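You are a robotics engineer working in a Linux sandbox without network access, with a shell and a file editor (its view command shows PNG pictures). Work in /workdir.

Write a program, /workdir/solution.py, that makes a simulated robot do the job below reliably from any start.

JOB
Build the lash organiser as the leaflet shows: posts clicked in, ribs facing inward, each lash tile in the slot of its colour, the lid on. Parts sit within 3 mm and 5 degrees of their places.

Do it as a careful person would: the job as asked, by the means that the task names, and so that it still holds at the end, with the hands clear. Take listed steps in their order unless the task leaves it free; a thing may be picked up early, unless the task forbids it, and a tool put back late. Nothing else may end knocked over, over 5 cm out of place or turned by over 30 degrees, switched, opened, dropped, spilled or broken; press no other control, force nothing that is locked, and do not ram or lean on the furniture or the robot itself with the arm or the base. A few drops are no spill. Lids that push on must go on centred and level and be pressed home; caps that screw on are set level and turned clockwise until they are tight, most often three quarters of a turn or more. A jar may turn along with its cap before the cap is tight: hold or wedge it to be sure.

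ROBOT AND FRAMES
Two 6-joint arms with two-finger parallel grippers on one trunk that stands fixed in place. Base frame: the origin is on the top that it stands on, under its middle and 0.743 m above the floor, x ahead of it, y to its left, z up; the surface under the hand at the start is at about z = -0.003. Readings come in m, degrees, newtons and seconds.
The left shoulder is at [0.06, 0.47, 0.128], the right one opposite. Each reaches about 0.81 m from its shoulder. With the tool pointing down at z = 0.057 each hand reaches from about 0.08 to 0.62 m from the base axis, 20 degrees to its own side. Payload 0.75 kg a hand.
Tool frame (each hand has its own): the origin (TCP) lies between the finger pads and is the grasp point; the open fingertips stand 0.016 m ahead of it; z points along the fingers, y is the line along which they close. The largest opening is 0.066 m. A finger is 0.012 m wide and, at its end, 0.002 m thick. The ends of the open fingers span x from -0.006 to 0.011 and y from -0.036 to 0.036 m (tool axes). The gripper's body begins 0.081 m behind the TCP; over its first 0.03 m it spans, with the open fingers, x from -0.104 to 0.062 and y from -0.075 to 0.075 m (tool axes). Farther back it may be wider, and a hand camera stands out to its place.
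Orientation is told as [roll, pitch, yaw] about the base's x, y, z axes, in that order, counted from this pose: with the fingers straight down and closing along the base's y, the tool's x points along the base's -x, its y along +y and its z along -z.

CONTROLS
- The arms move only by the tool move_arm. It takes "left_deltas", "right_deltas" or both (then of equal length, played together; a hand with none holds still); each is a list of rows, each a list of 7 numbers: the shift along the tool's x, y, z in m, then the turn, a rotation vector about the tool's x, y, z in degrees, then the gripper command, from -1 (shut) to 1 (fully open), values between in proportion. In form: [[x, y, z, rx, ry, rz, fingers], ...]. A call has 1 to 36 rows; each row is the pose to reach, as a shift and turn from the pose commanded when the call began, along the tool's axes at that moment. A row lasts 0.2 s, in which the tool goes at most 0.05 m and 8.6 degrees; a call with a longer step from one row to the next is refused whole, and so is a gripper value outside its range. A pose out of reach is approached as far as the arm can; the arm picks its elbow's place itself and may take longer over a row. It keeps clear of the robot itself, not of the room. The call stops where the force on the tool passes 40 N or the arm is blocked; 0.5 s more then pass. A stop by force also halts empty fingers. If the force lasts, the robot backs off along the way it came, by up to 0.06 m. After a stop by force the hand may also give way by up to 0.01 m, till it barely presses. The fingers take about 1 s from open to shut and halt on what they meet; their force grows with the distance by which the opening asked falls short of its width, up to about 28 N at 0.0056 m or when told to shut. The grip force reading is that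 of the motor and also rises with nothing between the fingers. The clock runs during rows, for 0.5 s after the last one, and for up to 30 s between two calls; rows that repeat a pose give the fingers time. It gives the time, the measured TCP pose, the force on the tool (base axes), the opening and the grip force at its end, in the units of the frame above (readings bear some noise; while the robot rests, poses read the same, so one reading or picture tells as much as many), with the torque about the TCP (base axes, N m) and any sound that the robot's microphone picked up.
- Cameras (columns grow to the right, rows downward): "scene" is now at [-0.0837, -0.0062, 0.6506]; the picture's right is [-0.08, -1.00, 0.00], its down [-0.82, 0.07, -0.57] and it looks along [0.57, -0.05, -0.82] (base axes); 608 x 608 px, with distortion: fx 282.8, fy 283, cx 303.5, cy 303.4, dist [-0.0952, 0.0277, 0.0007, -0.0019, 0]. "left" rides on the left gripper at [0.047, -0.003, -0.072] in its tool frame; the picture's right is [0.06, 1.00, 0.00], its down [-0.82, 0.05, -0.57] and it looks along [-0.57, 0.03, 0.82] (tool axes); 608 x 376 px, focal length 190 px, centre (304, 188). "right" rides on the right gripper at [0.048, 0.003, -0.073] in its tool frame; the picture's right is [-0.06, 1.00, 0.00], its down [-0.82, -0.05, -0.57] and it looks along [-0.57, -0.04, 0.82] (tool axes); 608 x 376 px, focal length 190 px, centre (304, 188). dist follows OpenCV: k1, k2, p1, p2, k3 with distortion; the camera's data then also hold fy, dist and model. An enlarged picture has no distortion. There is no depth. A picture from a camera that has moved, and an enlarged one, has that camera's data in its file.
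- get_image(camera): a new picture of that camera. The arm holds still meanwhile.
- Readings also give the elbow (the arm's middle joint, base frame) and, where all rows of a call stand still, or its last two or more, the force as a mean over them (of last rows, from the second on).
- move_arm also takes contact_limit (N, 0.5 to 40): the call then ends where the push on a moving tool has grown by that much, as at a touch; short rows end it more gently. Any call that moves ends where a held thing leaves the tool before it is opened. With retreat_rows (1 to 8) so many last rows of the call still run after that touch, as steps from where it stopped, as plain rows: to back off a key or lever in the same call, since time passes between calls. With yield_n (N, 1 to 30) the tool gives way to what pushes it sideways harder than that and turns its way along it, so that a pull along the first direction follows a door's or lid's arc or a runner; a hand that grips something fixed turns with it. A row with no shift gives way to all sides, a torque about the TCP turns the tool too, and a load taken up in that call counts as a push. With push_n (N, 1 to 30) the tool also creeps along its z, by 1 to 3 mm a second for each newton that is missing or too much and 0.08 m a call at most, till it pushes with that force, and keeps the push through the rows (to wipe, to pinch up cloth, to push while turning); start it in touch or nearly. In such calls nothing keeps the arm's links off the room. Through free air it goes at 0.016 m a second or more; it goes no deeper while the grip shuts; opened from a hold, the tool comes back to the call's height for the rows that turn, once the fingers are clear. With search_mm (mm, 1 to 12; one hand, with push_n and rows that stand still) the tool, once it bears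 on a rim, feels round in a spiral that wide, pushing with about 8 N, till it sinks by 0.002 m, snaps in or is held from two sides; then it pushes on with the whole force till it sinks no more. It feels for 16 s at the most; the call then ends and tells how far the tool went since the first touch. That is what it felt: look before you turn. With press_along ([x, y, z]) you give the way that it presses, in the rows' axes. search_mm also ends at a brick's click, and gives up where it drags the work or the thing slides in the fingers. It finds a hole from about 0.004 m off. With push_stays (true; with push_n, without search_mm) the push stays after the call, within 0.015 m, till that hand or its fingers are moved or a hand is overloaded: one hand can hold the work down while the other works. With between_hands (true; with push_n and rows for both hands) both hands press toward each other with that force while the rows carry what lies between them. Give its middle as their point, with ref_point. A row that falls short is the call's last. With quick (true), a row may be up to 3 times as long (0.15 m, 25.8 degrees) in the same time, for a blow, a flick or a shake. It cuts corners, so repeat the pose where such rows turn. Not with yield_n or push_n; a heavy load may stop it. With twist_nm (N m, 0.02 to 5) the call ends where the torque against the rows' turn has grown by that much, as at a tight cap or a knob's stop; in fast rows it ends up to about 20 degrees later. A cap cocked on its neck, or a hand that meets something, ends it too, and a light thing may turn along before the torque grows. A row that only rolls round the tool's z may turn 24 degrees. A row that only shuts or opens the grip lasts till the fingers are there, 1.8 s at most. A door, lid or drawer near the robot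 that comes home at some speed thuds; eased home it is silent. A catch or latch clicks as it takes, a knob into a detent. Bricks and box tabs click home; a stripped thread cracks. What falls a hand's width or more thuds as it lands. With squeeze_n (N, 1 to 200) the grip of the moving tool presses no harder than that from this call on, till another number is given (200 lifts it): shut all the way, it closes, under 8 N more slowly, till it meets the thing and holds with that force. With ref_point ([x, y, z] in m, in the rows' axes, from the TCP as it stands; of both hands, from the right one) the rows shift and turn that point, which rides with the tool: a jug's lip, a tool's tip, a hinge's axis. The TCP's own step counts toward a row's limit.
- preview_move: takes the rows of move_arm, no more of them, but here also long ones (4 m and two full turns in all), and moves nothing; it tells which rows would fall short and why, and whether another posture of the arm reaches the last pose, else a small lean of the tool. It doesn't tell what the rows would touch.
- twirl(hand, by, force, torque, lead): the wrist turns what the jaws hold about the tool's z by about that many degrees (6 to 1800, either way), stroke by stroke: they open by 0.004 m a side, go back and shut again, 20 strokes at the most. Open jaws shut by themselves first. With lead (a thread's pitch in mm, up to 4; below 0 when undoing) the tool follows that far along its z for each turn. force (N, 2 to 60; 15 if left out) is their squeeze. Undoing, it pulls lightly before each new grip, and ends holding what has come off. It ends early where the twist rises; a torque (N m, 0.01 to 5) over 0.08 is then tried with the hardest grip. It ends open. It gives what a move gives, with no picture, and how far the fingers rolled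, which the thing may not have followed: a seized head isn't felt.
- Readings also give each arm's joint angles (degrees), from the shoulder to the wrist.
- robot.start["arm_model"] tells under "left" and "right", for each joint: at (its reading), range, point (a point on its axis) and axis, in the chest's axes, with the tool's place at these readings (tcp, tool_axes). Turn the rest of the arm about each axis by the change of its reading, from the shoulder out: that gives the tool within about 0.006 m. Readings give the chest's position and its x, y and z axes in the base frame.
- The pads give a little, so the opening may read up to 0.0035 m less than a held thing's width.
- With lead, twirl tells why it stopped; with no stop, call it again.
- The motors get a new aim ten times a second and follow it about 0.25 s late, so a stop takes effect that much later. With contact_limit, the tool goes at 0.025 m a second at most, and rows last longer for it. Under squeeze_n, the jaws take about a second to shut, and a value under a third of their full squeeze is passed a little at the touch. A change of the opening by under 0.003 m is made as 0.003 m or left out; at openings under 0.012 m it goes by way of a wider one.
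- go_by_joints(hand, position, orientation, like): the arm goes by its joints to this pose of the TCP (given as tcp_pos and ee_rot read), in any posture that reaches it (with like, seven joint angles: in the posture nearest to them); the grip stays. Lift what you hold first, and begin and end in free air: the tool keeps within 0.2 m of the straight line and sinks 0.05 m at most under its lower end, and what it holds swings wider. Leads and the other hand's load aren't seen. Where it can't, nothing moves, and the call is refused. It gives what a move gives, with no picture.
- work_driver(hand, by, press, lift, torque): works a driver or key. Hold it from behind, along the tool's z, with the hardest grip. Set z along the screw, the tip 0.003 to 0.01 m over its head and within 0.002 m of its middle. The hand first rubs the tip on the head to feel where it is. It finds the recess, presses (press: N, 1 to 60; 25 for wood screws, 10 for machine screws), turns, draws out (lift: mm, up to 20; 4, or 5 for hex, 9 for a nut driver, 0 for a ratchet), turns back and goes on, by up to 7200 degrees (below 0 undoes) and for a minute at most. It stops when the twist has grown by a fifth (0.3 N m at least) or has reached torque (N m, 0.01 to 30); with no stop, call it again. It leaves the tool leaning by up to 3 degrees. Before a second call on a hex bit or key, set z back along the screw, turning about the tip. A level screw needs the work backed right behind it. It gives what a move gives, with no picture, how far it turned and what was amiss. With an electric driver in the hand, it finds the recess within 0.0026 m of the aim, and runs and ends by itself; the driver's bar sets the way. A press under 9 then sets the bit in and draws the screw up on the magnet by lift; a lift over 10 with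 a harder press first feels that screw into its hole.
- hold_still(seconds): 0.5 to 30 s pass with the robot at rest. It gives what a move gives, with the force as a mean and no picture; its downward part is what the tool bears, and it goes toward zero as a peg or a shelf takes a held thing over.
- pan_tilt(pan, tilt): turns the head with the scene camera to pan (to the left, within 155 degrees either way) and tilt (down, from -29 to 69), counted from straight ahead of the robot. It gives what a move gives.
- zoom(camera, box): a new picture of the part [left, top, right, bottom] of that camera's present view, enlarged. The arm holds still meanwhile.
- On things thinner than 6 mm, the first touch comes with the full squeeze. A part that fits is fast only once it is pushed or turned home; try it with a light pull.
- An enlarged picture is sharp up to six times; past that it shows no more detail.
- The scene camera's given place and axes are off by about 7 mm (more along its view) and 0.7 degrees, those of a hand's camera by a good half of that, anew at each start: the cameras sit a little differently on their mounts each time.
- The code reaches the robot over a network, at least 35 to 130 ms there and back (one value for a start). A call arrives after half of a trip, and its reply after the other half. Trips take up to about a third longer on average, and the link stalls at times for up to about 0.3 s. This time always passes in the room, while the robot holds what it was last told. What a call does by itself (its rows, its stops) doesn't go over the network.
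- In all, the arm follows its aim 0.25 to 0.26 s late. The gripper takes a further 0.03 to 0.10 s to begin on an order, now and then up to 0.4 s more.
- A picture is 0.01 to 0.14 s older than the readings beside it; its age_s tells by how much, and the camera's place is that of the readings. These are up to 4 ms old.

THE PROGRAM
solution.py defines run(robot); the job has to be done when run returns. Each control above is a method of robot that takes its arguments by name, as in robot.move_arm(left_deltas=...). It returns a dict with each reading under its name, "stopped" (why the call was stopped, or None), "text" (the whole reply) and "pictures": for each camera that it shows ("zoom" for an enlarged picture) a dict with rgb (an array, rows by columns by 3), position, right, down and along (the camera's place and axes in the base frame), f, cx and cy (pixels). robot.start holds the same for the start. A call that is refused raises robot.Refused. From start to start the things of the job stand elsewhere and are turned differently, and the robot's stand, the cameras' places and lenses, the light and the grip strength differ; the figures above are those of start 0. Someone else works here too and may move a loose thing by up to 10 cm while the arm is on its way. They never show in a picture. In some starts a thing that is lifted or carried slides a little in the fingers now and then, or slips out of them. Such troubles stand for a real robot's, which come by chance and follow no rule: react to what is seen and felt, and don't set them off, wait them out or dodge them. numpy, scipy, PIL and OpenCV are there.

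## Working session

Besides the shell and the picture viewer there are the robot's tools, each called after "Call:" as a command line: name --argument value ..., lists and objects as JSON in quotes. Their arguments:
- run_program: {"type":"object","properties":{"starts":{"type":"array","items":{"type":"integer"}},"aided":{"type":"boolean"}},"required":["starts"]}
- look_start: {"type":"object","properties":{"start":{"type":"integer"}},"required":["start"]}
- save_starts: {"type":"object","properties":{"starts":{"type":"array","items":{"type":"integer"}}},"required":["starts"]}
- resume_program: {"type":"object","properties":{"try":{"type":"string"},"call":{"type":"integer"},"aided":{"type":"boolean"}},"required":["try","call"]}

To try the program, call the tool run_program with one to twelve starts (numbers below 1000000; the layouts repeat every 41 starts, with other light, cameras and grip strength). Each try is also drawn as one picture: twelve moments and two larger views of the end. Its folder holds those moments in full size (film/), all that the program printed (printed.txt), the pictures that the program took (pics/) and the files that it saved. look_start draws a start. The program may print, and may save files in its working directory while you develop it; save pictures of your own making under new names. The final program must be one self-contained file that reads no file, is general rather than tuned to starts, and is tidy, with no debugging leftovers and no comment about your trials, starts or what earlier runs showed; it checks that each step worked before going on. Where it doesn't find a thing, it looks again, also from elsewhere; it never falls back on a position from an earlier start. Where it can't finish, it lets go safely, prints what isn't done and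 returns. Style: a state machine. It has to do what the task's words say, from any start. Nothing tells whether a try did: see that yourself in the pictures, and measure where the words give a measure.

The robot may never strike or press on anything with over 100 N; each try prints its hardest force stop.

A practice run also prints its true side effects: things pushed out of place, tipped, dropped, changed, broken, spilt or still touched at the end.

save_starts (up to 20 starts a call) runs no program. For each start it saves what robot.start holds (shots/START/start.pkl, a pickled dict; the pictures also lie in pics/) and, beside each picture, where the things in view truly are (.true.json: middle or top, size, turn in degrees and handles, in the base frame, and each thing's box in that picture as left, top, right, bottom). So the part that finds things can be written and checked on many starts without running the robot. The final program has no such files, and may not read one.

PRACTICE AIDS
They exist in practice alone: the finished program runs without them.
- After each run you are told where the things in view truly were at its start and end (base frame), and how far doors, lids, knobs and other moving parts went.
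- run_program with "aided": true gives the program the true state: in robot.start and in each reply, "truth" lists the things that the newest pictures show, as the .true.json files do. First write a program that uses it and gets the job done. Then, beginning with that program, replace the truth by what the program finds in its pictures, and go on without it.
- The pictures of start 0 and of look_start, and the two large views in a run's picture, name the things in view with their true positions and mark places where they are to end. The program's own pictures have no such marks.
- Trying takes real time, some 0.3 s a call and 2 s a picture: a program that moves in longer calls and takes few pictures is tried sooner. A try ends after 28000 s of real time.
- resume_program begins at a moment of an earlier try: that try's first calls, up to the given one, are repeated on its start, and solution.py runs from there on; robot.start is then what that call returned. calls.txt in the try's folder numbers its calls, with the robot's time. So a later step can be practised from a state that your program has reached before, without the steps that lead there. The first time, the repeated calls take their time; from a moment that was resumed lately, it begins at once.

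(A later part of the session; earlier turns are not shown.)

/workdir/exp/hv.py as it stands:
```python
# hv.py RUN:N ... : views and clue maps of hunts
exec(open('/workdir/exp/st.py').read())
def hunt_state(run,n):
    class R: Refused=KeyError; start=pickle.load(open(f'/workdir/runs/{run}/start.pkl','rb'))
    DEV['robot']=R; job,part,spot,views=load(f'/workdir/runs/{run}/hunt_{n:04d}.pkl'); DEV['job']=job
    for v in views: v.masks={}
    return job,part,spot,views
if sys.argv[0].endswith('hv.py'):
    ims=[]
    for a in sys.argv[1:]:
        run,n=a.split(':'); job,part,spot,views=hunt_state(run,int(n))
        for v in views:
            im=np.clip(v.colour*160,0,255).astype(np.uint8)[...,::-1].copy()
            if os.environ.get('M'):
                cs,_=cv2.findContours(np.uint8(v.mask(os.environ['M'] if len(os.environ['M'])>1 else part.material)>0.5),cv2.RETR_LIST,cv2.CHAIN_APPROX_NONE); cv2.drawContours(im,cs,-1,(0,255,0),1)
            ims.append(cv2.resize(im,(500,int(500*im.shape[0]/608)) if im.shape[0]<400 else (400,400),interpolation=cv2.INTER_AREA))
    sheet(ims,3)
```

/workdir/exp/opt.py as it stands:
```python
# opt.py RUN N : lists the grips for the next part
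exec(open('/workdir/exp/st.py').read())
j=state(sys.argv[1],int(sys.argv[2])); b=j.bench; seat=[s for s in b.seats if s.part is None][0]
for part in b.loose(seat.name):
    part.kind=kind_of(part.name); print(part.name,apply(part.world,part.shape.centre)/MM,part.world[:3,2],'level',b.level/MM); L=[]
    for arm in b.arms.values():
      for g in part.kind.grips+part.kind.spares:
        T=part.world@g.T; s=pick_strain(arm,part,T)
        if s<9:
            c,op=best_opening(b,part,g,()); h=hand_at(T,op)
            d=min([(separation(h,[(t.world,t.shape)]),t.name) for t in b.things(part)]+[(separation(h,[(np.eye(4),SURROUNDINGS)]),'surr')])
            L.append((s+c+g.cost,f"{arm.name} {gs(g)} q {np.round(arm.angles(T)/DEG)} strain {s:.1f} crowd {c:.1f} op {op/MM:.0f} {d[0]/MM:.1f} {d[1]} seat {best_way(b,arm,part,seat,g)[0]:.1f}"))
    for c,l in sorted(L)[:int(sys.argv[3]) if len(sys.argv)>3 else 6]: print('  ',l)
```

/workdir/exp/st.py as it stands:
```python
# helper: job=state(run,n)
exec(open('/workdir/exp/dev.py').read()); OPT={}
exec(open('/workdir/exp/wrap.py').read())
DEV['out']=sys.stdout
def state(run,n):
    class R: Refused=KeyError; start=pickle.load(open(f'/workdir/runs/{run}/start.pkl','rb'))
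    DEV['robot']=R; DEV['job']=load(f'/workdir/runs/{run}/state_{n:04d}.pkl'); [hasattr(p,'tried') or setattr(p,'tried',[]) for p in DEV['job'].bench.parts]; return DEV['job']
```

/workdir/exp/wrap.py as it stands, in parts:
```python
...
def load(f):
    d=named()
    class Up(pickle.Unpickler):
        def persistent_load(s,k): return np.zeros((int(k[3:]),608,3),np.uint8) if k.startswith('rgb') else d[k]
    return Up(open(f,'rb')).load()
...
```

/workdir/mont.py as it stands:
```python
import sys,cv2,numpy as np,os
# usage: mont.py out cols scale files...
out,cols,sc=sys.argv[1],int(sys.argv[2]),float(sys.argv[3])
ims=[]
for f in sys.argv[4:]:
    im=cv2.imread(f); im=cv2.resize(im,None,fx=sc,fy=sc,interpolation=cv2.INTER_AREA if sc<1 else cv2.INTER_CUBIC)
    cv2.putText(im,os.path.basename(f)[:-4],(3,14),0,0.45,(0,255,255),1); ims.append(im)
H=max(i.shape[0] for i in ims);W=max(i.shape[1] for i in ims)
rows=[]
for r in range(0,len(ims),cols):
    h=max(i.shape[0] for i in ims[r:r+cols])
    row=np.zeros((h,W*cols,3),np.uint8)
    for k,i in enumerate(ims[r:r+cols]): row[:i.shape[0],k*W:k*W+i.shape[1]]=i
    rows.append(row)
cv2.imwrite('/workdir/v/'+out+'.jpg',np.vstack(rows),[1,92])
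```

```bash
cd /workdir && python3 - <<'E'
import pickle,numpy as np,glob
for d in sorted(glob.glob('shots/*')):
    s=pickle.load(open(d+'/start.pkl','rb'))
    if np.abs(np.array(s['chest position'])-[0,0,0.128]).max()>0.001 or s['head pan, tilt'][1]<40: print(d,s['chest position'],s['head pan, tilt'])
E
./lg 021_start127 178 205 'fit ok'; python3 exp/opt.py 021_start127 862 4; ./lg 021_start127 879 900 'fit|dip|poise|survey|search|recover|seen'; ls runs/021_start126/fit_07[0-2]* runs/021_start126/fit_086*; python3 mont.py a 2 0.8 runs/021_start126/fit_0709_ok.jpg runs/021_start126/fit_0712_ok.jpg runs/021_start126/fit_0868_ok.jpg runs/021_start127/fit_0862_ok.jpg
```

```text
[178] settled post [-0.0 -0.0 0.1 -0.0 -0.0 0. ]
[178] choose done 3 foot [247.2 -39.9 13.3] 30.3 t=465 cpu=19
[178] pick post at [230.4 253.4 12.6] axis [-0.2 -0.9 -0.0] left pads [0. 0. 33.] tilt -52 open 23 q [-71. 24. 108. 20. 82. 26.]
[181] FLIPPED
[181] choose done 3 foot [247.2 -39.9 13.4] 30.3 t=474 cpu=20
[181] pick post at [214.5 197.7 13.1] axis [0.2 0.9 0.0] left pads [0. 0. 33.] tilt -60 open 23 q [-35. -1. 142. -47. 40. -72.]
blue tile [383.84 233.58  43.45] [-0.01  0.41  0.91] level -1.9825723590967776
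   left pads [-33.   0.  53.] tilt 0 q [-21.  13. 108. -28.  53.  -8.] strain 0.1 crowd 34.9 op 17 -0.1 green tile seat inf
   left pads [33.  0. 53.] tilt 0 q [-26.   3. 121. -29.  48. -10.] strain 0.1 crowd 36.6 op 17 -0.0 green tile seat 0.2
   left pads [ 0.  0. 50.] tilt 12 q [-21.  15. 105. -30.  65.  -6.] strain 0.1 crowd 38.1 op 17 -1.7 green tile seat inf
   left pads [-8.  0. 50.] tilt 12 q [-21.  17. 104. -30.  65.  -6.] strain 0.1 crowd 37.9 op 17 -1.7 green tile seat inf
[879] choose done 14 foot [246.9 -40.0 14.1] 30.3 t=2190 cpu=141
[879] SETBACK Setback('there is no way to take the blue tile')
[884] choose done 14 foot [246.8 -40.0 14.0] 30.3 t=2221 cpu=153
[884] pick blue tile at [384.3 220.4 14.2 ] axis [-0.0 0.4 0.9] left pads [3.7 -0. 60.3] tilt -20 open 17 q [-31. -3. 129. -19. 25. -21.]
[898] grip 4.3 [3.5 -7.0 6.4]
[899] carry 
runs/021_start126/fit_0701_ok.jpg
runs/021_start126/fit_0702_ok.jpg
runs/021_start126/fit_0704_ok.jpg
runs/021_start126/fit_0709_ok.jpg
runs/021_start126/fit_0712_ok.jpg
runs/021_start126/fit_0717_ok.jpg
runs/021_start126/fit_0720_ok.jpg
runs/021_start126/fit_0725_ok.jpg
runs/021_start126/fit_0728_ok.jpg
runs/021_start126/fit_0860_ok.jpg
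runs/021_start126/fit_0865_ok.jpg
runs/021_start126/fit_0868_ok.jpg
```

View /workdir/v/a.jpg

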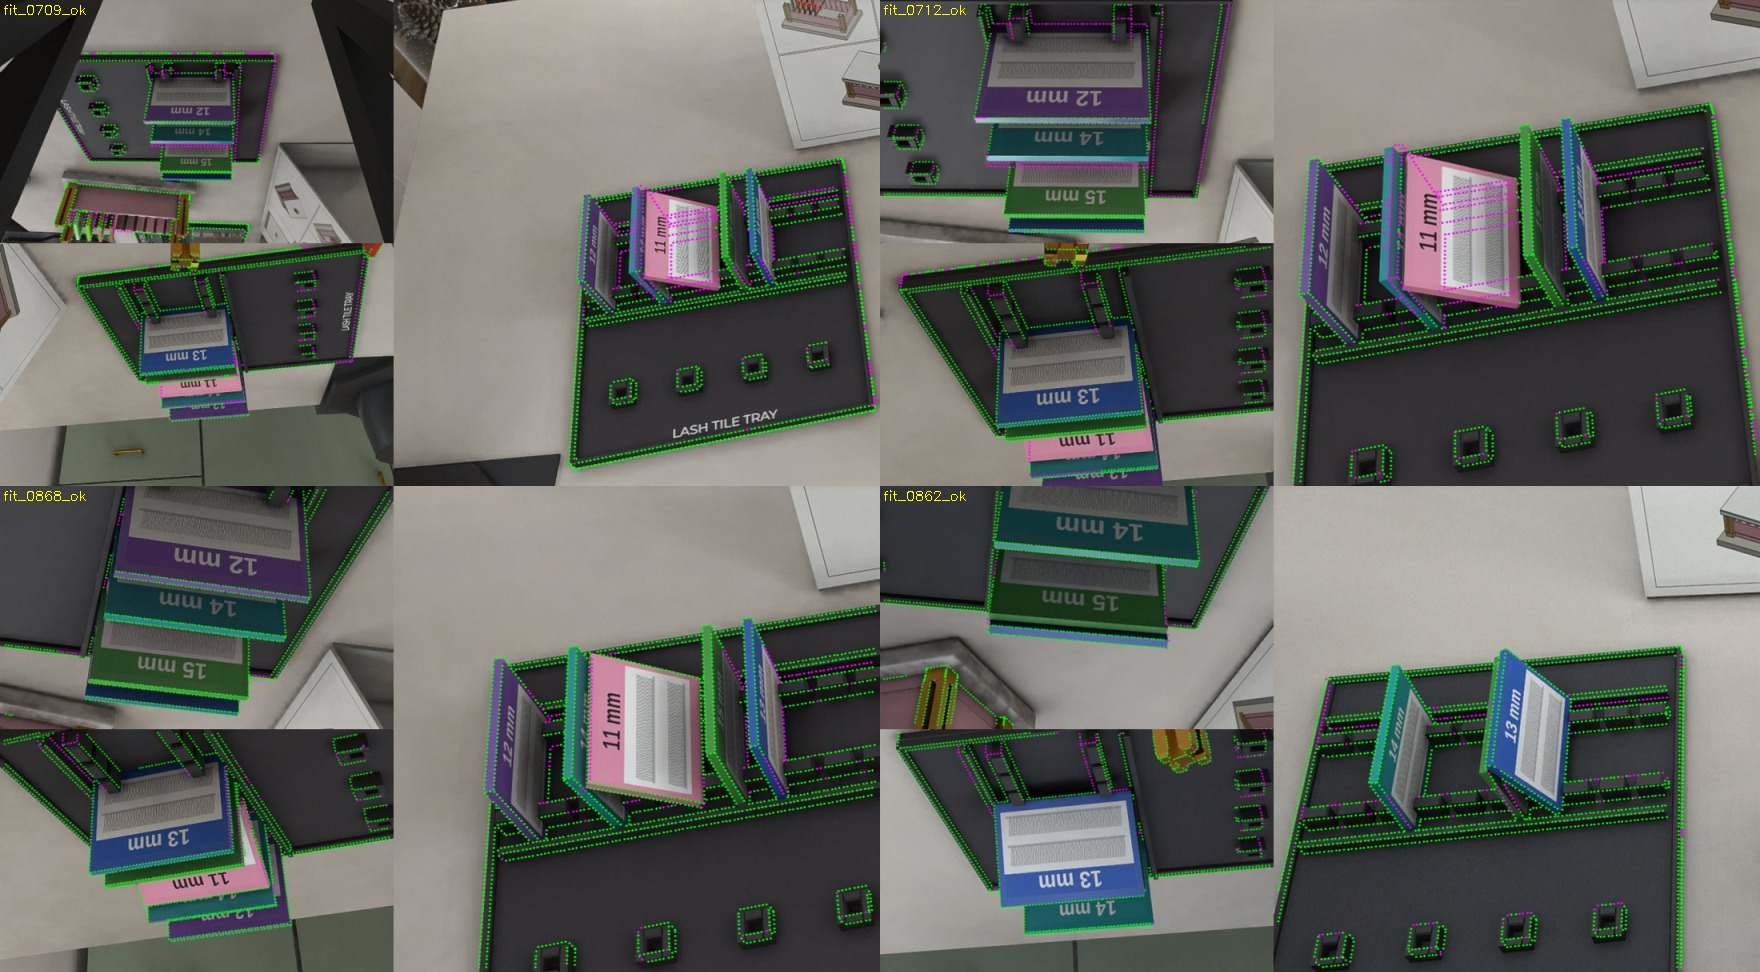

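```bash
cd /workdir && python3 - <<'E'
import pickle
L=pickle.load(open('runs/021_start127/log.pkl','rb'))
for i in list(range(184,196))+list(range(208,217)):
    n,k,q=L[i]
    if n=='move_arm': print(i+1,len(k['left_deltas']),q.get('left_tcp_pos'),q.get('left_joint angles'),q['left_force'],'meet' in q['text'])
E
./lg 021_start127 235 248 'fit'; cat exp/ht.py; cd v; python3 ../exp/ht.py 021_start126:709 021_start126:712 021_start126:720
```

```text
186 5 [0.2285, 0.2424, 0.0599] [34.8, -7.8, 0.0, 138.9, 37.8, 47.9, 77.2] [-0.2, -0.9, -2.7] False
187 5 [0.228, 0.2425, 0.0412] [35.0, -4.9, 0.0, 140.4, 40.1, 44.3, 74.0] [1.6, -0.2, 5.4] False
188 4 [0.2299, 0.2383, 0.0349] [35.0, -3.5, 0.0, 141.2, 43.9, 41.9, 69.4] [0.4, 9.0, 28.9] False
189 4 [0.2297, 0.238, 0.035] [35.1, -3.7, 0.0, 141.5, 44.2, 41.5, 69.1] [-2.9, 9.4, 23.8] False
190 4 [0.2298, 0.2378, 0.035] [35.1, -3.7, 0.0, 141.5, 44.3, 41.5, 69.5] [-2.4, 8.2, 25.4] False
191 4 [0.2296, 0.2378, 0.0349] [35.1, -3.7, 0.0, 141.5, 44.4, 41.5, 69.2] [-5.3, 9.5, 25.9] False
192 4 [0.2298, 0.2376, 0.0349] [35.1, -3.7, 0.0, 141.5, 44.5, 41.4, 69.2] [0.2, 7.0, 25.6] False
193 4 [0.2299, 0.2374, 0.0349] [35.1, -3.7, 0.0, 141.5, 44.6, 41.3, 69.2] [0.5, 6.4, 25.1] False
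194 4 [0.2298, 0.2373, 0.0349] [35.2, -3.7, 0.0, 141.5, 44.7, 41.3, 69.3] [-2.8, 7.2, 24.2] False
195 4 [0.2296, 0.2372, 0.0348] [35.2, -3.7, 0.0, 141.5, 44.7, 41.3, 69.2] [-0.9, 4.9, 21.3] False
196 4 [0.2298, 0.237, 0.0348] [35.3, -3.7, 0.0, 141.5, 44.5, 41.1, 69.5] [-0.5, 6.3, 25.7] False
209 4 [0.23, 0.2356, 0.0349] [35.4, -3.6, 0.0, 141.4, 45.1, 41.0, 68.6] [-6.2, 4.3, 21.8] False
210 4 [0.23, 0.2357, 0.0348] [35.3, -3.6, 0.0, 141.5, 45.2, 41.0, 69.2] [-4.4, 4.4, 19.0] False
211 4 [0.23, 0.2357, 0.0348] [35.3, -3.6, 0.0, 141.5, 45.1, 41.0, 69.3] [-0.4, 3.1, 19.2] False
212 4 [0.23, 0.2356, 0.0348] [35.4, -3.6, 0.0, 141.5, 45.1, 41.0, 69.1] [-3.5, 3.1, 18.9] False
213 4 [0.23, 0.2357, 0.0348] [35.4, -3.6, 0.0, 141.5, 45.1, 41.0, 69.6] [-1.7, 2.6, 17.8] False
214 4 [0.23, 0.2356, 0.0348] [35.4, -3.6, 0.0, 141.4, 45.0, 41.0, 69.4] [-3.1, 2.9, 19.3] False
215 4 [0.2301, 0.2355, 0.0349] [35.4, -3.6, 0.0, 141.4, 45.1, 41.0, 69.0] [-2.5, 2.9, 19.0] False
216 4 [0.23, 0.2356, 0.0348] [35.4, -3.6, 0.0, 141.4, 45.0, 41.0, 69.7] [-3.2, 0.0, 15.9] False
217 4 [0.23, 0.2357, 0.0349] [35.4, -3.6, 0.0, 141.4, 44.9, 41.1, 69.4] [-3.4, 1.3, 15.4] False
[235] HUNT post True [0.2 0.2 ] [222.8 219.7 12.5] up [-1. 0.0 -0. ] {'([0.2, 0.2, 0.0], -7.0, 90)'}
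[235] choose done 3 foot [247.4 -39.9 13.2] 30.4 t=608 cpu=27
[235] pick post at [216.3 196.1 12.5] axis [0.2 0.9 -0. ] left pads [0. 0. 14.] tilt 90 open 23 q [-58. 5. 127. -1. 49. 47.]
[244] poise calls 3 above 5.8 [0.4 -1.7 5.7]
[245] dip [0.1 -0.7 1.5] F [0.7 0.1 3.4]
[247] grip 17.2 [0.0 -0.9 0.8]
[248] carry 
[248] hand_over 
# ht.py RUN:N ... : reruns the hunt on dumped views
exec(open('/workdir/exp/hv.py').read())
import re
ims=[]; savefit=lambda *a:None; P=lambda *a:None; dump=lambda *a:None
for a in sys.argv[1:]:
    run,n=a.split(':'); job,part,spot,views=hunt_state(run,int(n)); b=job.bench
    part.tried=[]; part.kind=kind_of(part.name)
    txt=open(f'/workdir/runs/{run}/dev.txt').read()
    if not hasattr(part,'taken_from'):
        k=max(int(x) for x in re.findall(r'\[(\d+)\] choose',txt) if int(x)<int(n)); j0=state(run,k); DEV['job']=job
        part.taken_from=[j0.bench.parts[b.parts.index(part)].world]
    b.views=lambda p:views; t=time.time(); r=b.hunt(part,spot)
    tr=[l for l in txt.split('\n') if 'HUNT' in l and int(l[1:l.index(']')])>=int(n)][0].split('{')[-1]
    f=Fit(views,b.bodies(),[part],Belief([(part,spread(.1,.1))]),2) if r else None
    print(a,part.name,r,'%.0fs'%(time.time()-t),r and '%.2f'%f.support(),np.round(apply(part.world,part.shape.centre)/MM),'tilt %.0f'%(np.arccos(part.world[2,2])/DEG),tr[:75],flush=True)
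    if r: ims+=[cv2.resize(o,None,fx=.6,fy=.6,interpolation=cv2.INTER_AREA) for o in (overlay(f,k) for k in range(3))]
if ims: sheet(ims,3)
021_start126:709 pink tile True 3s 0.55 [352. 246.  49.] tilt 162 '([0.351, 0.268, 0.037], 7.0, 53)'}
021_start126:712 pink tile False 3s False [352. 282. 167.] tilt 1 '([0.351, 0.268, 0.037], 7.0, 53)'}
021_start126:720 pink tile False 3s False [352. 282. 167.] tilt 1 '([0.351, 0.268, 0.037], 7.0, 53)'}
```

```bash
cd /workdir && wc -l src/*.py && cat src/00_head.py src/10_shapes.py src/20_vision.py
```

```text
  111 src/00_head.py
  218 src/10_shapes.py
  331 src/20_vision.py
  273 src/30_arm.py
  151 src/40_parts.py
  224 src/50_bench.py
  213 src/60_plans.py
  394 src/70_job.py
 1915 total
"""Builds the lash organiser: posts, side panels, end panels, lash tiles, lid.

The arms are soft and their readings are off by millimetres and degrees, so every grip and
every fit is steered by sight: solid models of the parts are fitted to the edges in the
pictures, and each fit also teaches a model of the arm's error.
"""
import contextlib
import functools
import itertools
from dataclasses import dataclass, replace

import cv2
import numpy as np
from scipy import ndimage
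from scipy.optimize import linear_sum_assignment
from scipy.spatial import ConvexHull
from scipy.spatial.transform import Rotation

MM = 0.001
DEG = np.pi / 180
UP = np.array([0.0, 0.0, 1.0])


class Setback(Exception):
    """A step did not work out and may be tried again."""


# ---------------------------------------------------------------- poses

DOWNWARD = np.diag([-1.0, 1.0, -1.0, 1.0])


def pose(rotation, position):
    T = np.eye(4)
    T[:3, :3], T[:3, 3] = rotation, position
    return T


def shift(x=0.0, y=0.0, z=0.0):
    return pose(np.eye(3), (x, y, z))


def twist(v):
    """The pose given by a shift and a rotation vector."""
    return pose(cv2.Rodrigues(np.array(v[3:], float))[0], v[:3])


def untwist(T):
    return np.r_[T[:3, 3], Rotation.from_matrix(T[:3, :3]).as_rotvec()]


def turn(x=0.0, y=0.0, z=0.0):
    return twist((0, 0, 0, x, y, z))


def pivoted(point, T):
    """The same motion, but with its turn about that point."""
    return shift(*point) @ T @ shift(*-np.asarray(point))


def inverse(T):
    return pose(T[:3, :3].T, -T[:3, :3].T @ T[:3, 3])


def apply(T, points):
    return np.asarray(points, float) @ T[:3, :3].T + T[:3, 3]


def yaw_of(T):
    return np.arctan2(T[1, 0], T[0, 0])


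def wrap(angle, period=2 * np.pi):
    return (angle + period / 2) % period - period / 2


def norm(v):
    return np.linalg.norm(v, axis=-1)


def unit(v):
    return v / np.maximum(norm(v), 1e-12)[..., None]


def adjoint(T):
    """Turns a small twist in the frame T into the same twist in T's parent frame."""
    R = T[:3, :3]
    return np.block([[R, np.cross(T[:3, 3], R.T).T], [np.zeros((3, 3)), R]])


def spread(mm, degrees):
    """Covariance of a small twist, from its deviations along and about the three axes."""
    return np.diag(np.r_[np.ones(3) * mm * MM, np.ones(3) * degrees * DEG] ** 2)


def about(point, covariance):
    """The covariance of a twist whose turns are about that point rather than the origin."""
    return adjoint(shift(*point)) @ covariance @ adjoint(shift(*point)).T


def eased(count):
    """Shares of a way, up to 1, in steps that are shorter at both ends."""
    steps = np.minimum(np.minimum(np.arange(1, count + 1), np.arange(count, 0, -1) - 0.4), 3)
    return np.cumsum(steps) / steps.sum()


def camera_pose(picture):
    u, _, vt = np.linalg.svd(np.c_[picture["right"], picture["down"], picture["along"]])
    return pose(u @ vt, picture["position"])


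# ---------------------------------------------------------------- solid models (mm)

COLOURS = ["white", "yellow", "orange", "red", "pink", "purple", "blue", "teal", "green"]

# What each material looks like against the table's grey:
# hue and its half width (degrees), least and most saturation, least and most brightness.
LOOKS = {
    "nothing": (0, 180, -1, 2, -1, 9), "robot": (0, 180, -1, 2, -1, 9),
    "finger": (0, 180, -1, 0.4, -1, 0.6), "tray": (0, 180, -1, 0.4, -1, 0.62),
    "marble": (0, 180, -1, 0.2, 0.5, 9), "glass": (0, 180, -1, 0.45, -1, 9),
    "gold": (38, 20, 0.42, 2, -1, 9), "panel": (316, 48, 0.06, 0.6, 0.15, 9),
    "white": (0, 180, -1, 0.2, 0.45, 9), "yellow": (52, 12, 0.4, 2, 0.15, 9),
    "orange": (24, 11, 0.4, 2, 0.15, 9), "red": (356, 14, 0.5, 2, 0.12, 9),
    "pink": (330, 20, 0.15, 0.6, 0.2, 9), "purple": (268, 22, 0.3, 2, 0.12, 9),
    "blue": (221, 17, 0.35, 2, 0.12, 9), "teal": (187, 18, 0.35, 2, 0.12, 9),
    "green": (122, 30, 0.3, 2, 0.12, 9),
}
MATERIALS = list(LOOKS)
NOTHING, ROBOT, FINGER, GLASS, GOLD, WHITE = map(
    MATERIALS.index, ("nothing", "robot", "finger", "glass", "gold", "white"))


def box(material, x, y, z):
    return material, list(itertools.product(x, y, z))


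def tapered(material, *levels):
    """A convex solid through rectangles (x range, y range, z)."""
    return material, [p for x, y, z in levels for p in itertools.product(x, y, [z])]


def bevelled(material, x, y, z, bevel):
    """A box with its upright edges cut off."""
    (x0, x1), (y0, y1) = x, y
    return material, [*itertools.product((x0 + bevel, x1 - bevel), y, z), *itertools.product(x, (y0 + bevel, y1 - bevel), z)]


def span(half, middle=0.0):
    return middle - half, middle + half


def moved(solids, x=0.0, y=0.0, z=0.0, yaw=0.0):
    return [(material, apply(shift(x, y, z) @ turn(z=yaw), corners)) for material, corners in solids]


def fourfold(solid):
    return [moved([solid], yaw=k * np.pi / 2)[0] for k in range(4)]


class Shape:
    """A union of convex solids, with points strung along their edges."""

    FACES, STEP = 14, 0.7 * MM

    def __init__(self, solids, roughness=0.35):
        self.roughness = roughness * MM
        self.material = np.array([MATERIALS.index(material) for material, _ in solids])
        self.corners = [np.array(corners, float) * MM for _, corners in solids]
        self.bounds = np.array([list(itertools.product(*zip(c.min(0), c.max(0)))) for c in self.corners])
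        self.planes = np.tile([0.0, 0.0, 0.0, -1.0], (len(solids), self.FACES, 1))
        edges, made_of = [], []
        for planes, corners, (material, _) in zip(self.planes, self.corners, solids):
            faces = np.unique(np.round(ConvexHull(corners).equations, 7), axis=0)[:self.FACES]
            planes[:len(faces)] = faces
            on = np.abs(corners @ faces[:, :3].T + faces[:, 3]) < 1e-6
            edges += [corners[[i, j]] for i, j in itertools.combinations(range(len(corners)), 2)
                      if (on[i] & on[j]).sum() >= 2]
            made_of += [material] * (len(edges) - len(made_of))
        edges = np.array(edges)
        self.outline = np.vstack([np.linspace(a, b, 2 + int(norm(b - a) / (5 * MM))) for a, b in edges])
        self.centre, self.half = (edges.max((0, 1)) + edges.min((0, 1))) / 2, np.ptp(edges, axis=(0, 1)) / 2
        starts, ways = edges[:, 0], edges[:, 1] - edges[:, 0]
        pieces = np.maximum((norm(ways) / self.STEP).astype(int), 1) * ~np.isin(made_of, ("marble", "robot"))
        edge = np.repeat(np.arange(len(pieces)), pieces)
        self.steps = ways[edge] / pieces[edge, None]
        self.points = starts[edge] + self.steps * (np.concatenate([np.arange(n) for n in pieces]) + 0.5)[:, None]
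        self.glassy = np.array(made_of)[edge] == "glass"

    def distance(self, points):
        """Rough least distance of the points from the shape, up to 2 cm; negative if one is inside."""
        points = points[np.all(np.abs(points - self.centre) < self.half + 0.02, axis=1)]
        faces = self.planes.reshape(-1, 4)
        heights = (points @ faces[:, :3].T + faces[:, 3]).reshape(len(points), *self.planes.shape[:2])
        return heights.max(2).min(initial=0.02)


def separation(ones, others):
    """Rough distance, up to 2 cm, between two sets of solids (pose and shape)."""
    least = 0.02
    for (A, one), (B, other) in itertools.product(ones, others):
        T = inverse(A) @ B
        if np.all(np.abs(apply(T, other.centre) - one.centre) < one.half + np.abs(T[:3, :3]) @ other.half + 0.02):
            least = min(least, one.distance(apply(T, other.outline)), other.distance(apply(inverse(T), one.outline)))
    return least


def socket(material):
    return fourfold(tapered(material, ((4.5, 8.5), span(8.5), 0), ((4.5, 8.5), span(8.5), 7.5),
                            ((5.45, 8.5), span(8.5), 10)))


def panel(half_length):
    return [box("panel", span(half_length), span(2), (11, 42)), box("panel", span(half_length - 5.5), span(2), (0, 12))]


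def rib(start, end):
    return tapered("panel", ((start, end), (0, 6.5), 0.01), ((start, end), (0, 6.5), 39.5),
                   ((start + 1.45, end - 1.45), (0, 6.5), 42))


def finger(side):
    """The origin is on the pad, level with the tool's."""
    return [tapered("finger", ((-1.7, 8.2), (-0.08 * side, 1.85 * side), 16),
                    ((-26.2, 21.9), (6.84 * side, 31.8 * side), -52)),
            box("robot", (4, 26), (6.5 * side, 27 * side), (-59, -39)),
            box("robot", (-29, 19), (7.5 * side, 31 * side), (-81, -52))]


CORNERS = [(102, 50), (-102, 50), (-102, -50), (102, -50)]
TRAY = [box("tray", span(139), span(126), (-6, 0))] + [
    box("tray", x, y, (-6, 5)) for side in (-1, 1)
    for x, y in ((span(2, 137 * side), span(126)), (span(139), span(2, 124 * side)))]

FOOT = Shape([box("marble", span(122), (-83, 67), (-16, 0))]
             + [solid for corner in CORNERS for solid in moved(socket("gold"), *corner)]
             + [box(colour, span(8.3, 20 * k - 80), (-65.8, -61.2), (-1, 0.1))
                for k, colour in enumerate(COLOURS) if colour != "white"])
POST = Shape(fourfold(tapered("gold", ((2.57, 9), (2.57, 9), 0), ((2.57, 9), (2.57, 9), 55.1),
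                              ((3.9, 8.3), (3.9, 8.3), 58)))
             + [tapered("gold", (span(2.75), span(2.75), -9), (span(4), span(4), -7.3), (span(4), span(4), 58))])
SIDE = Shape(panel(97.4) + [rib(max(x + 3.1, -91), min(x + 16.9, 91)) for x in range(-100, 100, 20)])
END = Shape(panel(45.4))
TILES = {colour + " tile": Shape([box(colour, span(47), span(2.55), (0, 64))]) for colour in COLOURS}
LID = Shape([box("gold", span(19.5), span(6.5), (20.5, 35.5)), box("robot", span(5), span(5), (12, 20.5)),
             box("glass", span(115), span(63), (0, 12))], roughness=0.45)
TILE_TRAY = Shape(TRAY + [box("tray", span(8.5, -81), span(8.5, y), (0, 10)) for y in (-84, -28, 28, 84)]
                  + [box("tray", span(2, x), span(118), (0, 8)) for x in (-3, 99)]
                  + [box("tray", span(5, x), span(118), (0, 12)) for x in (18, 78)], roughness=2)
PANEL_TRAY = Shape(TRAY + [box("tray", span(9, x + 2.5), span(71), (0, 10)) for x in (-23, -67)]
                   + [box("tray", span(6, -107), span(30, y), (0, 10)) for y in (-58, 58)], roughness=2)
GRIPPER = Shape([box("robot", (-30, 30), span(75), (-125, -81)), box("robot", (25, 64), span(24), (-112, -70)),
                 box("robot", (-104, -25), span(26), (-140, -88)), box("robot", span(36), span(38), (-230, -120))])
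FOREARM = Shape([box("robot", span(52), span(52), (-40, 345))])
SURROUNDINGS = Shape([box("robot", (-200, 35), span(35), (-20, 700)), box("robot", span(55), span(55), (-20, 15)),
                      box("robot", (590, 900), span(700), (-20, 300))]
                     + [box("robot", (-200, 590), span(50, y), (-20, 200)) for y in (-700, 700)]
                     + [bevelled("robot", (-160, 60 + half), span(half, y), (-20, top), bevel) for y in (-470, 470)
                        for half, top, bevel in ((105, 0, 2), (99, 8, 50), (75, 170, 40))])
FINGERS = {side: Shape(finger(side)) for side in (-1, 1)}


def hand_at(T, *openings):
    """The solids of a gripper with its tool at this pose and its fingers at these openings."""
    return [(T, GRIPPER)] + [(T @ shift(y=side * opening / 2), FINGERS[side])
                             for opening in openings for side in (-1, 1)]


# ---------------------------------------------------------------- frames and what is known of them

class Frame:
    """A pose that hangs on a parent; with a shape it is a body."""

    def __init__(self, T, parent=None, shape=None, name=""):
        self.T, self.parent, self.shape, self.name = T, parent, shape, name

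    @property
    def world(self):
        return self.T if self.parent is None else self.parent.world @ self.T

    def lose(self):
        """Takes it off its parent: its pose is then only where it was last seen."""
        self.T, self.parent = self.world, None

    def hangs_on(self, *frames):
        return self in frames or self.parent is not None and self.parent.hangs_on(*frames)


class Belief:
    """The joint covariance of the frames' errors, each a small twist in its own axes."""

    def __init__(self, doubts=()):
        self.slots, self.covariance = {}, np.zeros((0, 0))
        for frame, doubt in doubts:
            self.doubt(frame, doubt)

    def doubt(self, frame, covariance, keep=1.0):
        """Adds to the frame's covariance, keeping that share of its error so far."""
        if frame not in self.slots:
            self.slots[frame] = slice(len(self.covariance), len(self.covariance) + 6)
            self.covariance = np.pad(self.covariance, (0, 6))
        slot = self.slots[frame]
        self.covariance[slot] *= keep
        self.covariance[:, slot] *= keep
        self.covariance[slot, slot] += covariance
        return frame

    def place(self, frame, T, parent, covariance):
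        """Gives the frame a new pose and forgets the old one."""
        frame.T, frame.parent = T, parent
        self.doubt(frame, covariance, keep=0.0)

    def motion(self, frame):
        """The frame's twist in the base's axes for each error."""
        motion = np.zeros((6, len(self.covariance)))
        while frame is not None:
            if frame in self.slots:
                motion[:, self.slots[frame]] = adjoint(frame.world)
            frame = frame.parent
        return motion

    def rehang(self, frame, parent):
        """Hangs the frame on another parent where it is."""
        change = np.eye(len(self.covariance))
        change[self.slots[frame]] = adjoint(inverse(frame.world)) @ (self.motion(frame) - self.motion(parent))
        self.covariance = change @ self.covariance @ change.T
        frame.T, frame.parent = inverse(parent.world) @ frame.world, parent


# ---------------------------------------------------------------- seeing

def likeness(colour, material):
    """How well colours (relative to the table's) match the materials, from 0 to 1."""
    hsv = cv2.cvtColor(np.float32(colour).reshape(1, -1, 3), cv2.COLOR_RGB2HSV).reshape(np.shape(colour))
    hue, width, s_low, s_high, v_low, v_high = np.moveaxis(np.float32(list(LOOKS.values()))[material], -1, 0)
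    h, s, v = np.moveaxis(hsv, -1, 0)
    s = s - 0.025 / (v + 0.03)
    misses = [(np.abs(wrap(h - hue, 360)) - width) / 10, (s_low - s) / (0.3 * np.abs(s_low) + 0.02),
              (s - s_high) / 0.12, (v_low - v) / 0.12, (v - v_high) / 0.15]
    return np.clip(1 - np.max(misses, axis=0), 0, 1)


class View:
    """An undistorted picture and the frame of the camera that took it."""

    def __init__(self, picture, camera, grey):
        self.colour = picture["rgb"].astype(np.float32) / np.float32(grey)
        self.f, self.centre = picture["f"], np.array([picture["cx"], picture["cy"]]) - 0.5
        self.size = np.array(self.colour.shape[1::-1])
< truncated lines 360-422 >
...               continue
            solid = solids[solid]
            normals = shape.planes[..., :3] @ T[:3, :3].T
            heights = normals @ T[:3, 3] - shape.planes[..., 3]
            slope = np.einsum("nkj,nj->nk", normals[solid], rays[ray]) + 1e-12
            reach = heights[solid] / slope
            entries = np.where(slope < 0, reach, -np.inf)
            face, entry = entries.argmax(1), entries.max(1)
            hits = np.flatnonzero((entry > 0.005) & (entry < np.where(slope > 0, reach, np.inf).min(1))
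                                  & (entry < depth[ray]))
            hits = hits[np.argsort(-entry[hits])]
            depth[ray[hits]], owner[ray[hits]] = entry[hits], number
            material[ray[hits]] = shape.material[solid[hits]]
            normal[ray[hits]] = normals[solid[hits], face[hits]]
        return depth, owner, material, normal


class Edges:
    """Points on the visible model edges in one view, and the picture's edges beside them."""

    def __init__(self, view, bodies, tracked, spacing):
        self.view, self.bodies = view, bodies
        to_camera = inverse(view.camera.world)
        found = []
        for number, body in enumerate(bodies):
            if body not in tracked:
                continue
            T = to_camera @ body.world
            local = apply(T, body.shape.points)
            index = np.flatnonzero((local[:, 2] > 0.02) & view.inside(view.pixels(local), 5))
            local = local[index]
            along = view.pixels(local + body.shape.steps[index] @ T[:3, :3].T) - view.pixels(local)
            kept = np.flatnonzero(np.diff(np.cumsum(np.r_[0, norm(along)]) // spacing))
            found.append(np.c_[local[kept], unit(along[kept]), np.full(len(kept), number), index[kept],
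                               body.shape.glassy[index[kept]]])
        found = np.vstack(found)
        pixels, across = view.pixels(found[:, :3]), found[:, 4:2:-1] * [1, -1]
        offsets = np.array([-2.5, -0.1, 0.1, 2.5])
        probes = (pixels + offsets[:, None, None] * across).reshape(-1, 2)
        depth, owner, material, normal = (a.reshape(4, len(found), *a.shape[1:])
                                          for a in view.cast(probes, bodies, np.tile(found[:, 7] > 0, 4)))
        gap = (depth[1:3] - found[:, 2]) / (found[:, 2] / view.f + 0.05 * MM)
        own = (np.abs(gap) < 1.5) & (owner[1:3] == found[:, 5])
        alike = np.sum(normal[:-1] * normal[1:], axis=2)
        outline = material[1] != material[2]
        crease = ((alike[1] < 0.5) | (np.abs(depth[1] - depth[2]) > 8 * MM)) & (alike[0] > 0.98) & (alike[2] > 0.98)
        crease &= material[1] != GLASS
        hidden = (material == ROBOT).any(0) | ((material[1:3] == FINGER) & ~own).any(0)
        kept = (own.any(0) & (gap.min(0) > -1.5) & (outline | crease) & ~hidden
                & (material[0] == material[1]) & (material[2] == material[3]))
        flip = ~own[0] | (own[1] & (material[2] > material[1]))
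        self.local, self.pixels = found[kept, :3], pixels[kept]
        self.across = np.where(flip[:, None], -across, across)[kept]
        self.owner, self.index = found[kept, 5].astype(int), found[kept, 6].astype(int)
        self.inner = np.where(flip, material[2], material[1])[kept]
        self.outer = np.where(flip, material[1], material[2])[kept]

    def slopes(self, belief):
        """How far each point moves across its edge (pixels) for each error."""
        camera = self.view.camera
        push = np.c_[self.across, -np.sum(self.across * self.local[:, :2], 1) / self.local[:, 2]]
        push = (push * self.view.f / self.local[:, 2:]) @ camera.world[:3, :3].T
        push = np.c_[push, np.cross(apply(camera.world, self.local), push)]
        slopes = -push @ belief.motion(camera)
        for number in set(self.owner):
            slopes[self.owner == number] += push[self.owner == number] @ belief.motion(self.bodies[number])
        return slopes

    def noise(self):
        """Deviation of each point (pixels), from the picture's grain and the model's roughness."""
        roughness = np.array([body.shape.roughness for body in self.bodies])[self.owner]
        return np.hypot(1.2, roughness * self.view.f / self.local[:, 2])

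    def search(self, reach):
        """For each point and each offset across its edge: the nearest picture edge and its worth."""
        if not len(self.pixels):
            return np.zeros((2, 0, 2 * reach + 1))
        offsets = np.arange(-reach - 4, reach + 5)
        grid = self.pixels[:, None] + offsets[:, None] * self.across[:, None]
        along = self.across[:, None, ::-1] * [1, -1]
        profile = np.mean([self.view.sample(grid + k * along) for k in (-3, -1.5, 0, 1.5, 3)], axis=0)
        profile = ndimage.gaussian_filter1d(profile, 0.7, axis=1)
        change = (profile[:, 4:-2] - profile[:, 2:-4])
        light = change.mean(2)
        strength = np.sqrt(light ** 2 + 2 * np.sum((change - light[..., None]) ** 2, axis=2))
        before, here, after = strength[:, :-2], strength[:, 1:-1], strength[:, 2:]
        inner, outer = (profile[:, 1:-7] + profile[:, 2:-6]) / 2, (profile[:, 6:-2] + profile[:, 7:-1]) / 2
        is_inner, stays_inner = (self.view.likeness(side, self.inner[:, None]) for side in (inner, outer))
        is_outer = likeness(outer, self.outer[:, None]) * (self.outer != NOTHING)[:, None]
        fits = np.where((self.inner == self.outer)[:, None], 0.5 * stays_inner,
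                        np.maximum(1 - stays_inner, 0.5 * is_outer))
        fits = np.maximum(fits, np.select([self.inner == GLASS, self.inner == WHITE], [1, 0.4])[:, None])
        contrast = here / (0.025 + 0.04 * profile[:, 4:-4].mean(2))
        worth = contrast ** 2 / (1 + contrast ** 2) * (0.1 + 0.9 * is_inner) * (0.1 + 0.9 * fits)
        peak = (here > before) & (here >= after) & self.view.inside(grid[:, 4:-4], 2)
        peak &= (worth > 0.12) & (here > 0.35 * ndimage.maximum_filter1d(here, 9, axis=1))
        place = offsets[4:-4] + 0.5 * (after - before) / np.maximum(2 * here - before - after, 1e-6)
        column = np.arange(2 * reach + 1)
        left = np.maximum.accumulate(np.where(peak, column, -999), axis=1)
        right = np.minimum.accumulate(np.where(peak, column, 999)[:, ::-1], axis=1)[:, ::-1]
        nearest = np.clip(np.where(column - left <= right - column, left, right), 0, 2 * reach)
        return np.array([np.take_along_axis(a * peak, nearest, axis=1) for a in (place, worth)])


class Fit:
    """Moves the frames, within their covariance, till the models' edges meet the pictures'."""

    def __init__(self, views, bodies, tracked, belief, starts=60):
        self.belief, self.priors = belief, {frame: frame.T for frame in belief.slots}
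        values, vectors = np.linalg.eigh(belief.covariance)
        self.root = (vectors * np.sqrt(np.abs(values)))[:, values > 1e-13]
        state = np.zeros(self.root.shape[1])
        for stage in range(4):
            self.edges = [Edges(view, bodies, tracked, 5 if stage else 9) for view in views]
            J = np.vstack([edges.slopes(belief) for edges in self.edges]) @ self.root
            self.noise = np.concatenate([edges.noise() for edges in self.edges])
            doubt = np.percentile(norm(J), 90) if len(J) and not stage else 0.0
            reach = int(min(8 + 3 * doubt, 110))
            self.places, self.worths = np.concatenate([edges.search(reach) for edges in self.edges], axis=1)
            ways, guesses = np.eye(len(state)), np.zeros((1, len(state)))
            if doubt > 1.2:
                ways = np.linalg.eigh(J.T @ J)[1][:, -12:]
                guesses = np.random.default_rng(0).normal(size=(starts, ways.shape[1]))
                guesses *= np.linspace(0, 1.5, starts)[:, None] ** 0.5
            widths = np.geomspace(3 / stage, 0.9, 6) if stage else np.geomspace(max(0.7 * doubt, 3), 1.3, 14)
            step = ways @ self.settle(J @ ways, state @ ways, guesses, widths)
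            state = state + step
            errors = self.root @ state
            for frame, slot in belief.slots.items():
                frame.T = self.priors[frame] @ twist(errors[slot])
            if stage and np.abs(J @ step).max(initial=0) < 1.5:
                break
        self.surprise = norm(state)

    def settle(self, J, state, guesses, widths):
        """Runs robust least squares from every guess and returns the step that ends best."""
        reach, rows = self.places.shape[1] // 2, np.arange(len(J))
        for width in widths:
            offset = guesses @ J.T
            column = np.clip(np.rint(offset).astype(int) + reach, 0, 2 * reach)
            miss, worth = self.places[rows, column] - offset, self.worths[rows, column]
            agreement = worth * np.exp(-0.5 * (miss / np.maximum(width, 0.6 * self.noise)) ** 2)
            weight = agreement / np.maximum(self.noise, 1.5 * width) ** 2
            hessian = (weight[:, None] * J.T) @ J + np.eye(len(state))
            guesses = guesses + np.linalg.solve(hessian, ((weight * miss) @ J - state - guesses)[..., None])[..., 0]
        scores = agreement.sum(1) - np.sum((state + guesses) ** 2, axis=1)
        best = scores.argmax()
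        self.score, self.hessian = scores[best], hessian[best]
        self.borne_out = (agreement[best] > 0.05) & (np.abs(miss[best]) < 1.1 * self.noise)
        return guesses[best]

    def support(self, *bodies):
        """The share of the bodies' visible edges that the pictures bear out."""
        weight = np.concatenate([np.array([not bodies or body in bodies for body in edges.bodies])[edges.owner]
                                 * np.where(edges.inner == edges.outer, 0.2, 1) for edges in self.edges])
        return weight @ self.borne_out / (weight.sum() + 4)

    def accept(self):
        self.belief.covariance = self.root @ np.linalg.solve(self.hessian, self.root.T)

    def undo(self):
        for frame, prior in self.priors.items():
            frame.T = prior


def likely_places(view, marks, region, level, known=(), count=4):
    """The level poses in the region at which the marks (material, weight, x, y, z in mm) match best."""
    cell = 3 * MM
    rim = int(max(np.hypot(x, y) for _, _, x, y, _ in marks) * MM / cell) + 2
    xs, ys = (np.arange(low - rim * cell, high + rim * cell, cell) for low, high in region)
    unexplained = 1 - view.silhouette(known)
    masks = {material: cv2.GaussianBlur(view.mask(material) * unexplained, (0, 0), 1.5)
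             for material in {mark[0] for mark in marks}}
    plans = {}
    for material, z in {(mark[0], mark[4]) for mark in marks}:
        pixels = view.project(np.stack(np.broadcast_arrays(xs[:, None], ys, level + z * MM), axis=2))
        plans[material, z] = view.sample(pixels, masks[material]) * view.inside(pixels)
    yaws = np.arange(0, 360, 4) * DEG
    scores = np.zeros((len(yaws), len(xs) - 2 * rim, len(ys) - 2 * rim), np.float32)
    for score, yaw in zip(scores, yaws):
        cells = rim + np.rint(apply(turn(z=yaw), [mark[2:] for mark in marks]) * MM / cell).astype(int)
        for (material, weight, _, _, z), (i, j, _) in zip(marks, cells):
            score += weight * plans[material, z][i:i + score.shape[0], j:j + score.shape[1]]
    scores /= sum(max(mark[1], 0) for mark in marks)
    places = []
    while len(places) < count and scores.max() > 0.3:
        k, i, j = np.unravel_index(scores.argmax(), scores.shape)
        places.append(shift(xs[i + rim], ys[j + rim], level) @ turn(z=yaws[k]))
        scores[np.abs(wrap(yaws - yaws[k], np.pi)) < 0.7, max(i - 5, 0):i + 6, max(j - 5, 0):j + 6] = 0
    return places


class Clues:
    """What a view says about a thing of that material: 1 where it shows, -1 where not, 0 where it can't tell."""

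    CELL = 3

    def __init__(self, view, material, bodies):
        self.view, self.to_camera = view, inverse(view.camera.world)
        grid = np.stack(np.meshgrid(*(np.arange(0, size, self.CELL) for size in view.size)), axis=2)
        depth, owner = (a.reshape(grid.shape[:2]) for a in
                        view.cast(grid.reshape(-1, 2), bodies, np.zeros(grid.size // 2, bool))[:2])
        shows = view.sample(grid, cv2.GaussianBlur(view.mask(material), (0, 0), 1))
        table = (owner < 0) & (shows > 0.5)
        if material == "white" and table.any():
            red, _, blue = np.moveaxis(view.sample(grid, cv2.GaussianBlur(view.colour, (0, 0), 2)) + 0.01, 2, 0)
            shows *= np.clip((blue / red / np.percentile((blue / red)[table], 35) - 1.025) / 0.04, 0, 1)
        alike = np.isin(owner, [number for number in np.unique(owner[owner >= 0]) if shows[owner == number].mean() > 0.5])
        self.map = np.float32(np.dstack([np.minimum(2 * shows - 1, ~ndimage.binary_dilation(alike, iterations=2)), depth]))

    def at(self, points):
        local = apply(self.to_camera, points)
        pixels = self.view.pixels(local)
        says, depth = np.moveaxis(self.view.sample(pixels / self.CELL, self.map), -1, 0)
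        return says * self.view.inside(pixels) * (local[..., 2] < depth + 4 * MM)


def likely_poses(clues, half, places, tumbles, count=4):
    """The poses near the places at which a block of that half size best accounts for the clues."""
    rng = np.random.default_rng(0)
    inner = half * np.array(list(itertools.product(*(np.arange(1 - n, n, 2) / n for n in np.ceil(np.sqrt(half / MM))))))

    def scores(turns, middles):
        axes = turns.as_matrix()
        points = middles[:, None] + inner @ axes.transpose(0, 2, 1)
        sights = [np.einsum("nij,ni->nj", axes, unit(middles - clue.view.camera.world[:3, 3])) for clue in clues]
        return sum(np.abs(sight) @ (half.prod() / half) * clue.at(points).mean(1) for sight, clue in zip(sights, clues))

    votes = np.maximum(sum(clue.at(places) for clue in clues).ravel(), 0) ** 4 + 1e-9
    middles = rng.choice(places.reshape(-1, 3), 3000, p=votes / votes.sum())
    turns = Rotation.from_quat(rng.normal(size=(len(middles), 4)) * [tumbles, tumbles, 1, 1])
    best = scores(turns, middles)
    for size, number in zip(np.geomspace(1, 0.08, 60), np.geomspace(500, 60, 60)):
        kept = np.argsort(-best)[:int(number)]
        steps = size * rng.normal(size=(2, len(kept), 3))
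        turned, shifted = Rotation.from_rotvec(0.2 * steps[0] * [tumbles, tumbles, 1]) * turns[kept], middles[kept] + 7 * MM * steps[1]
        trial = scores(turned, shifted)
        better = (trial > best[kept])[:, None]
        turns = Rotation.from_quat(np.where(better, turned.as_quat(), turns[kept].as_quat()))
        middles, best = np.where(better, shifted, middles[kept]), np.maximum(trial, best[kept])
    poses = []
    for k in np.argsort(-best)[:np.sum(best > 0)]:
        T = pose(turns[k].as_matrix(), middles[k])
        T = T @ turn(x=np.pi * (T[2, 2] < 0))
        if all(norm((T - other)[:3, 3]) > 6 * MM or np.abs(np.diag(inverse(T) @ other)).min() < 0.98 for other in poses):
            poses.append(T)
    return poses[:count]
```

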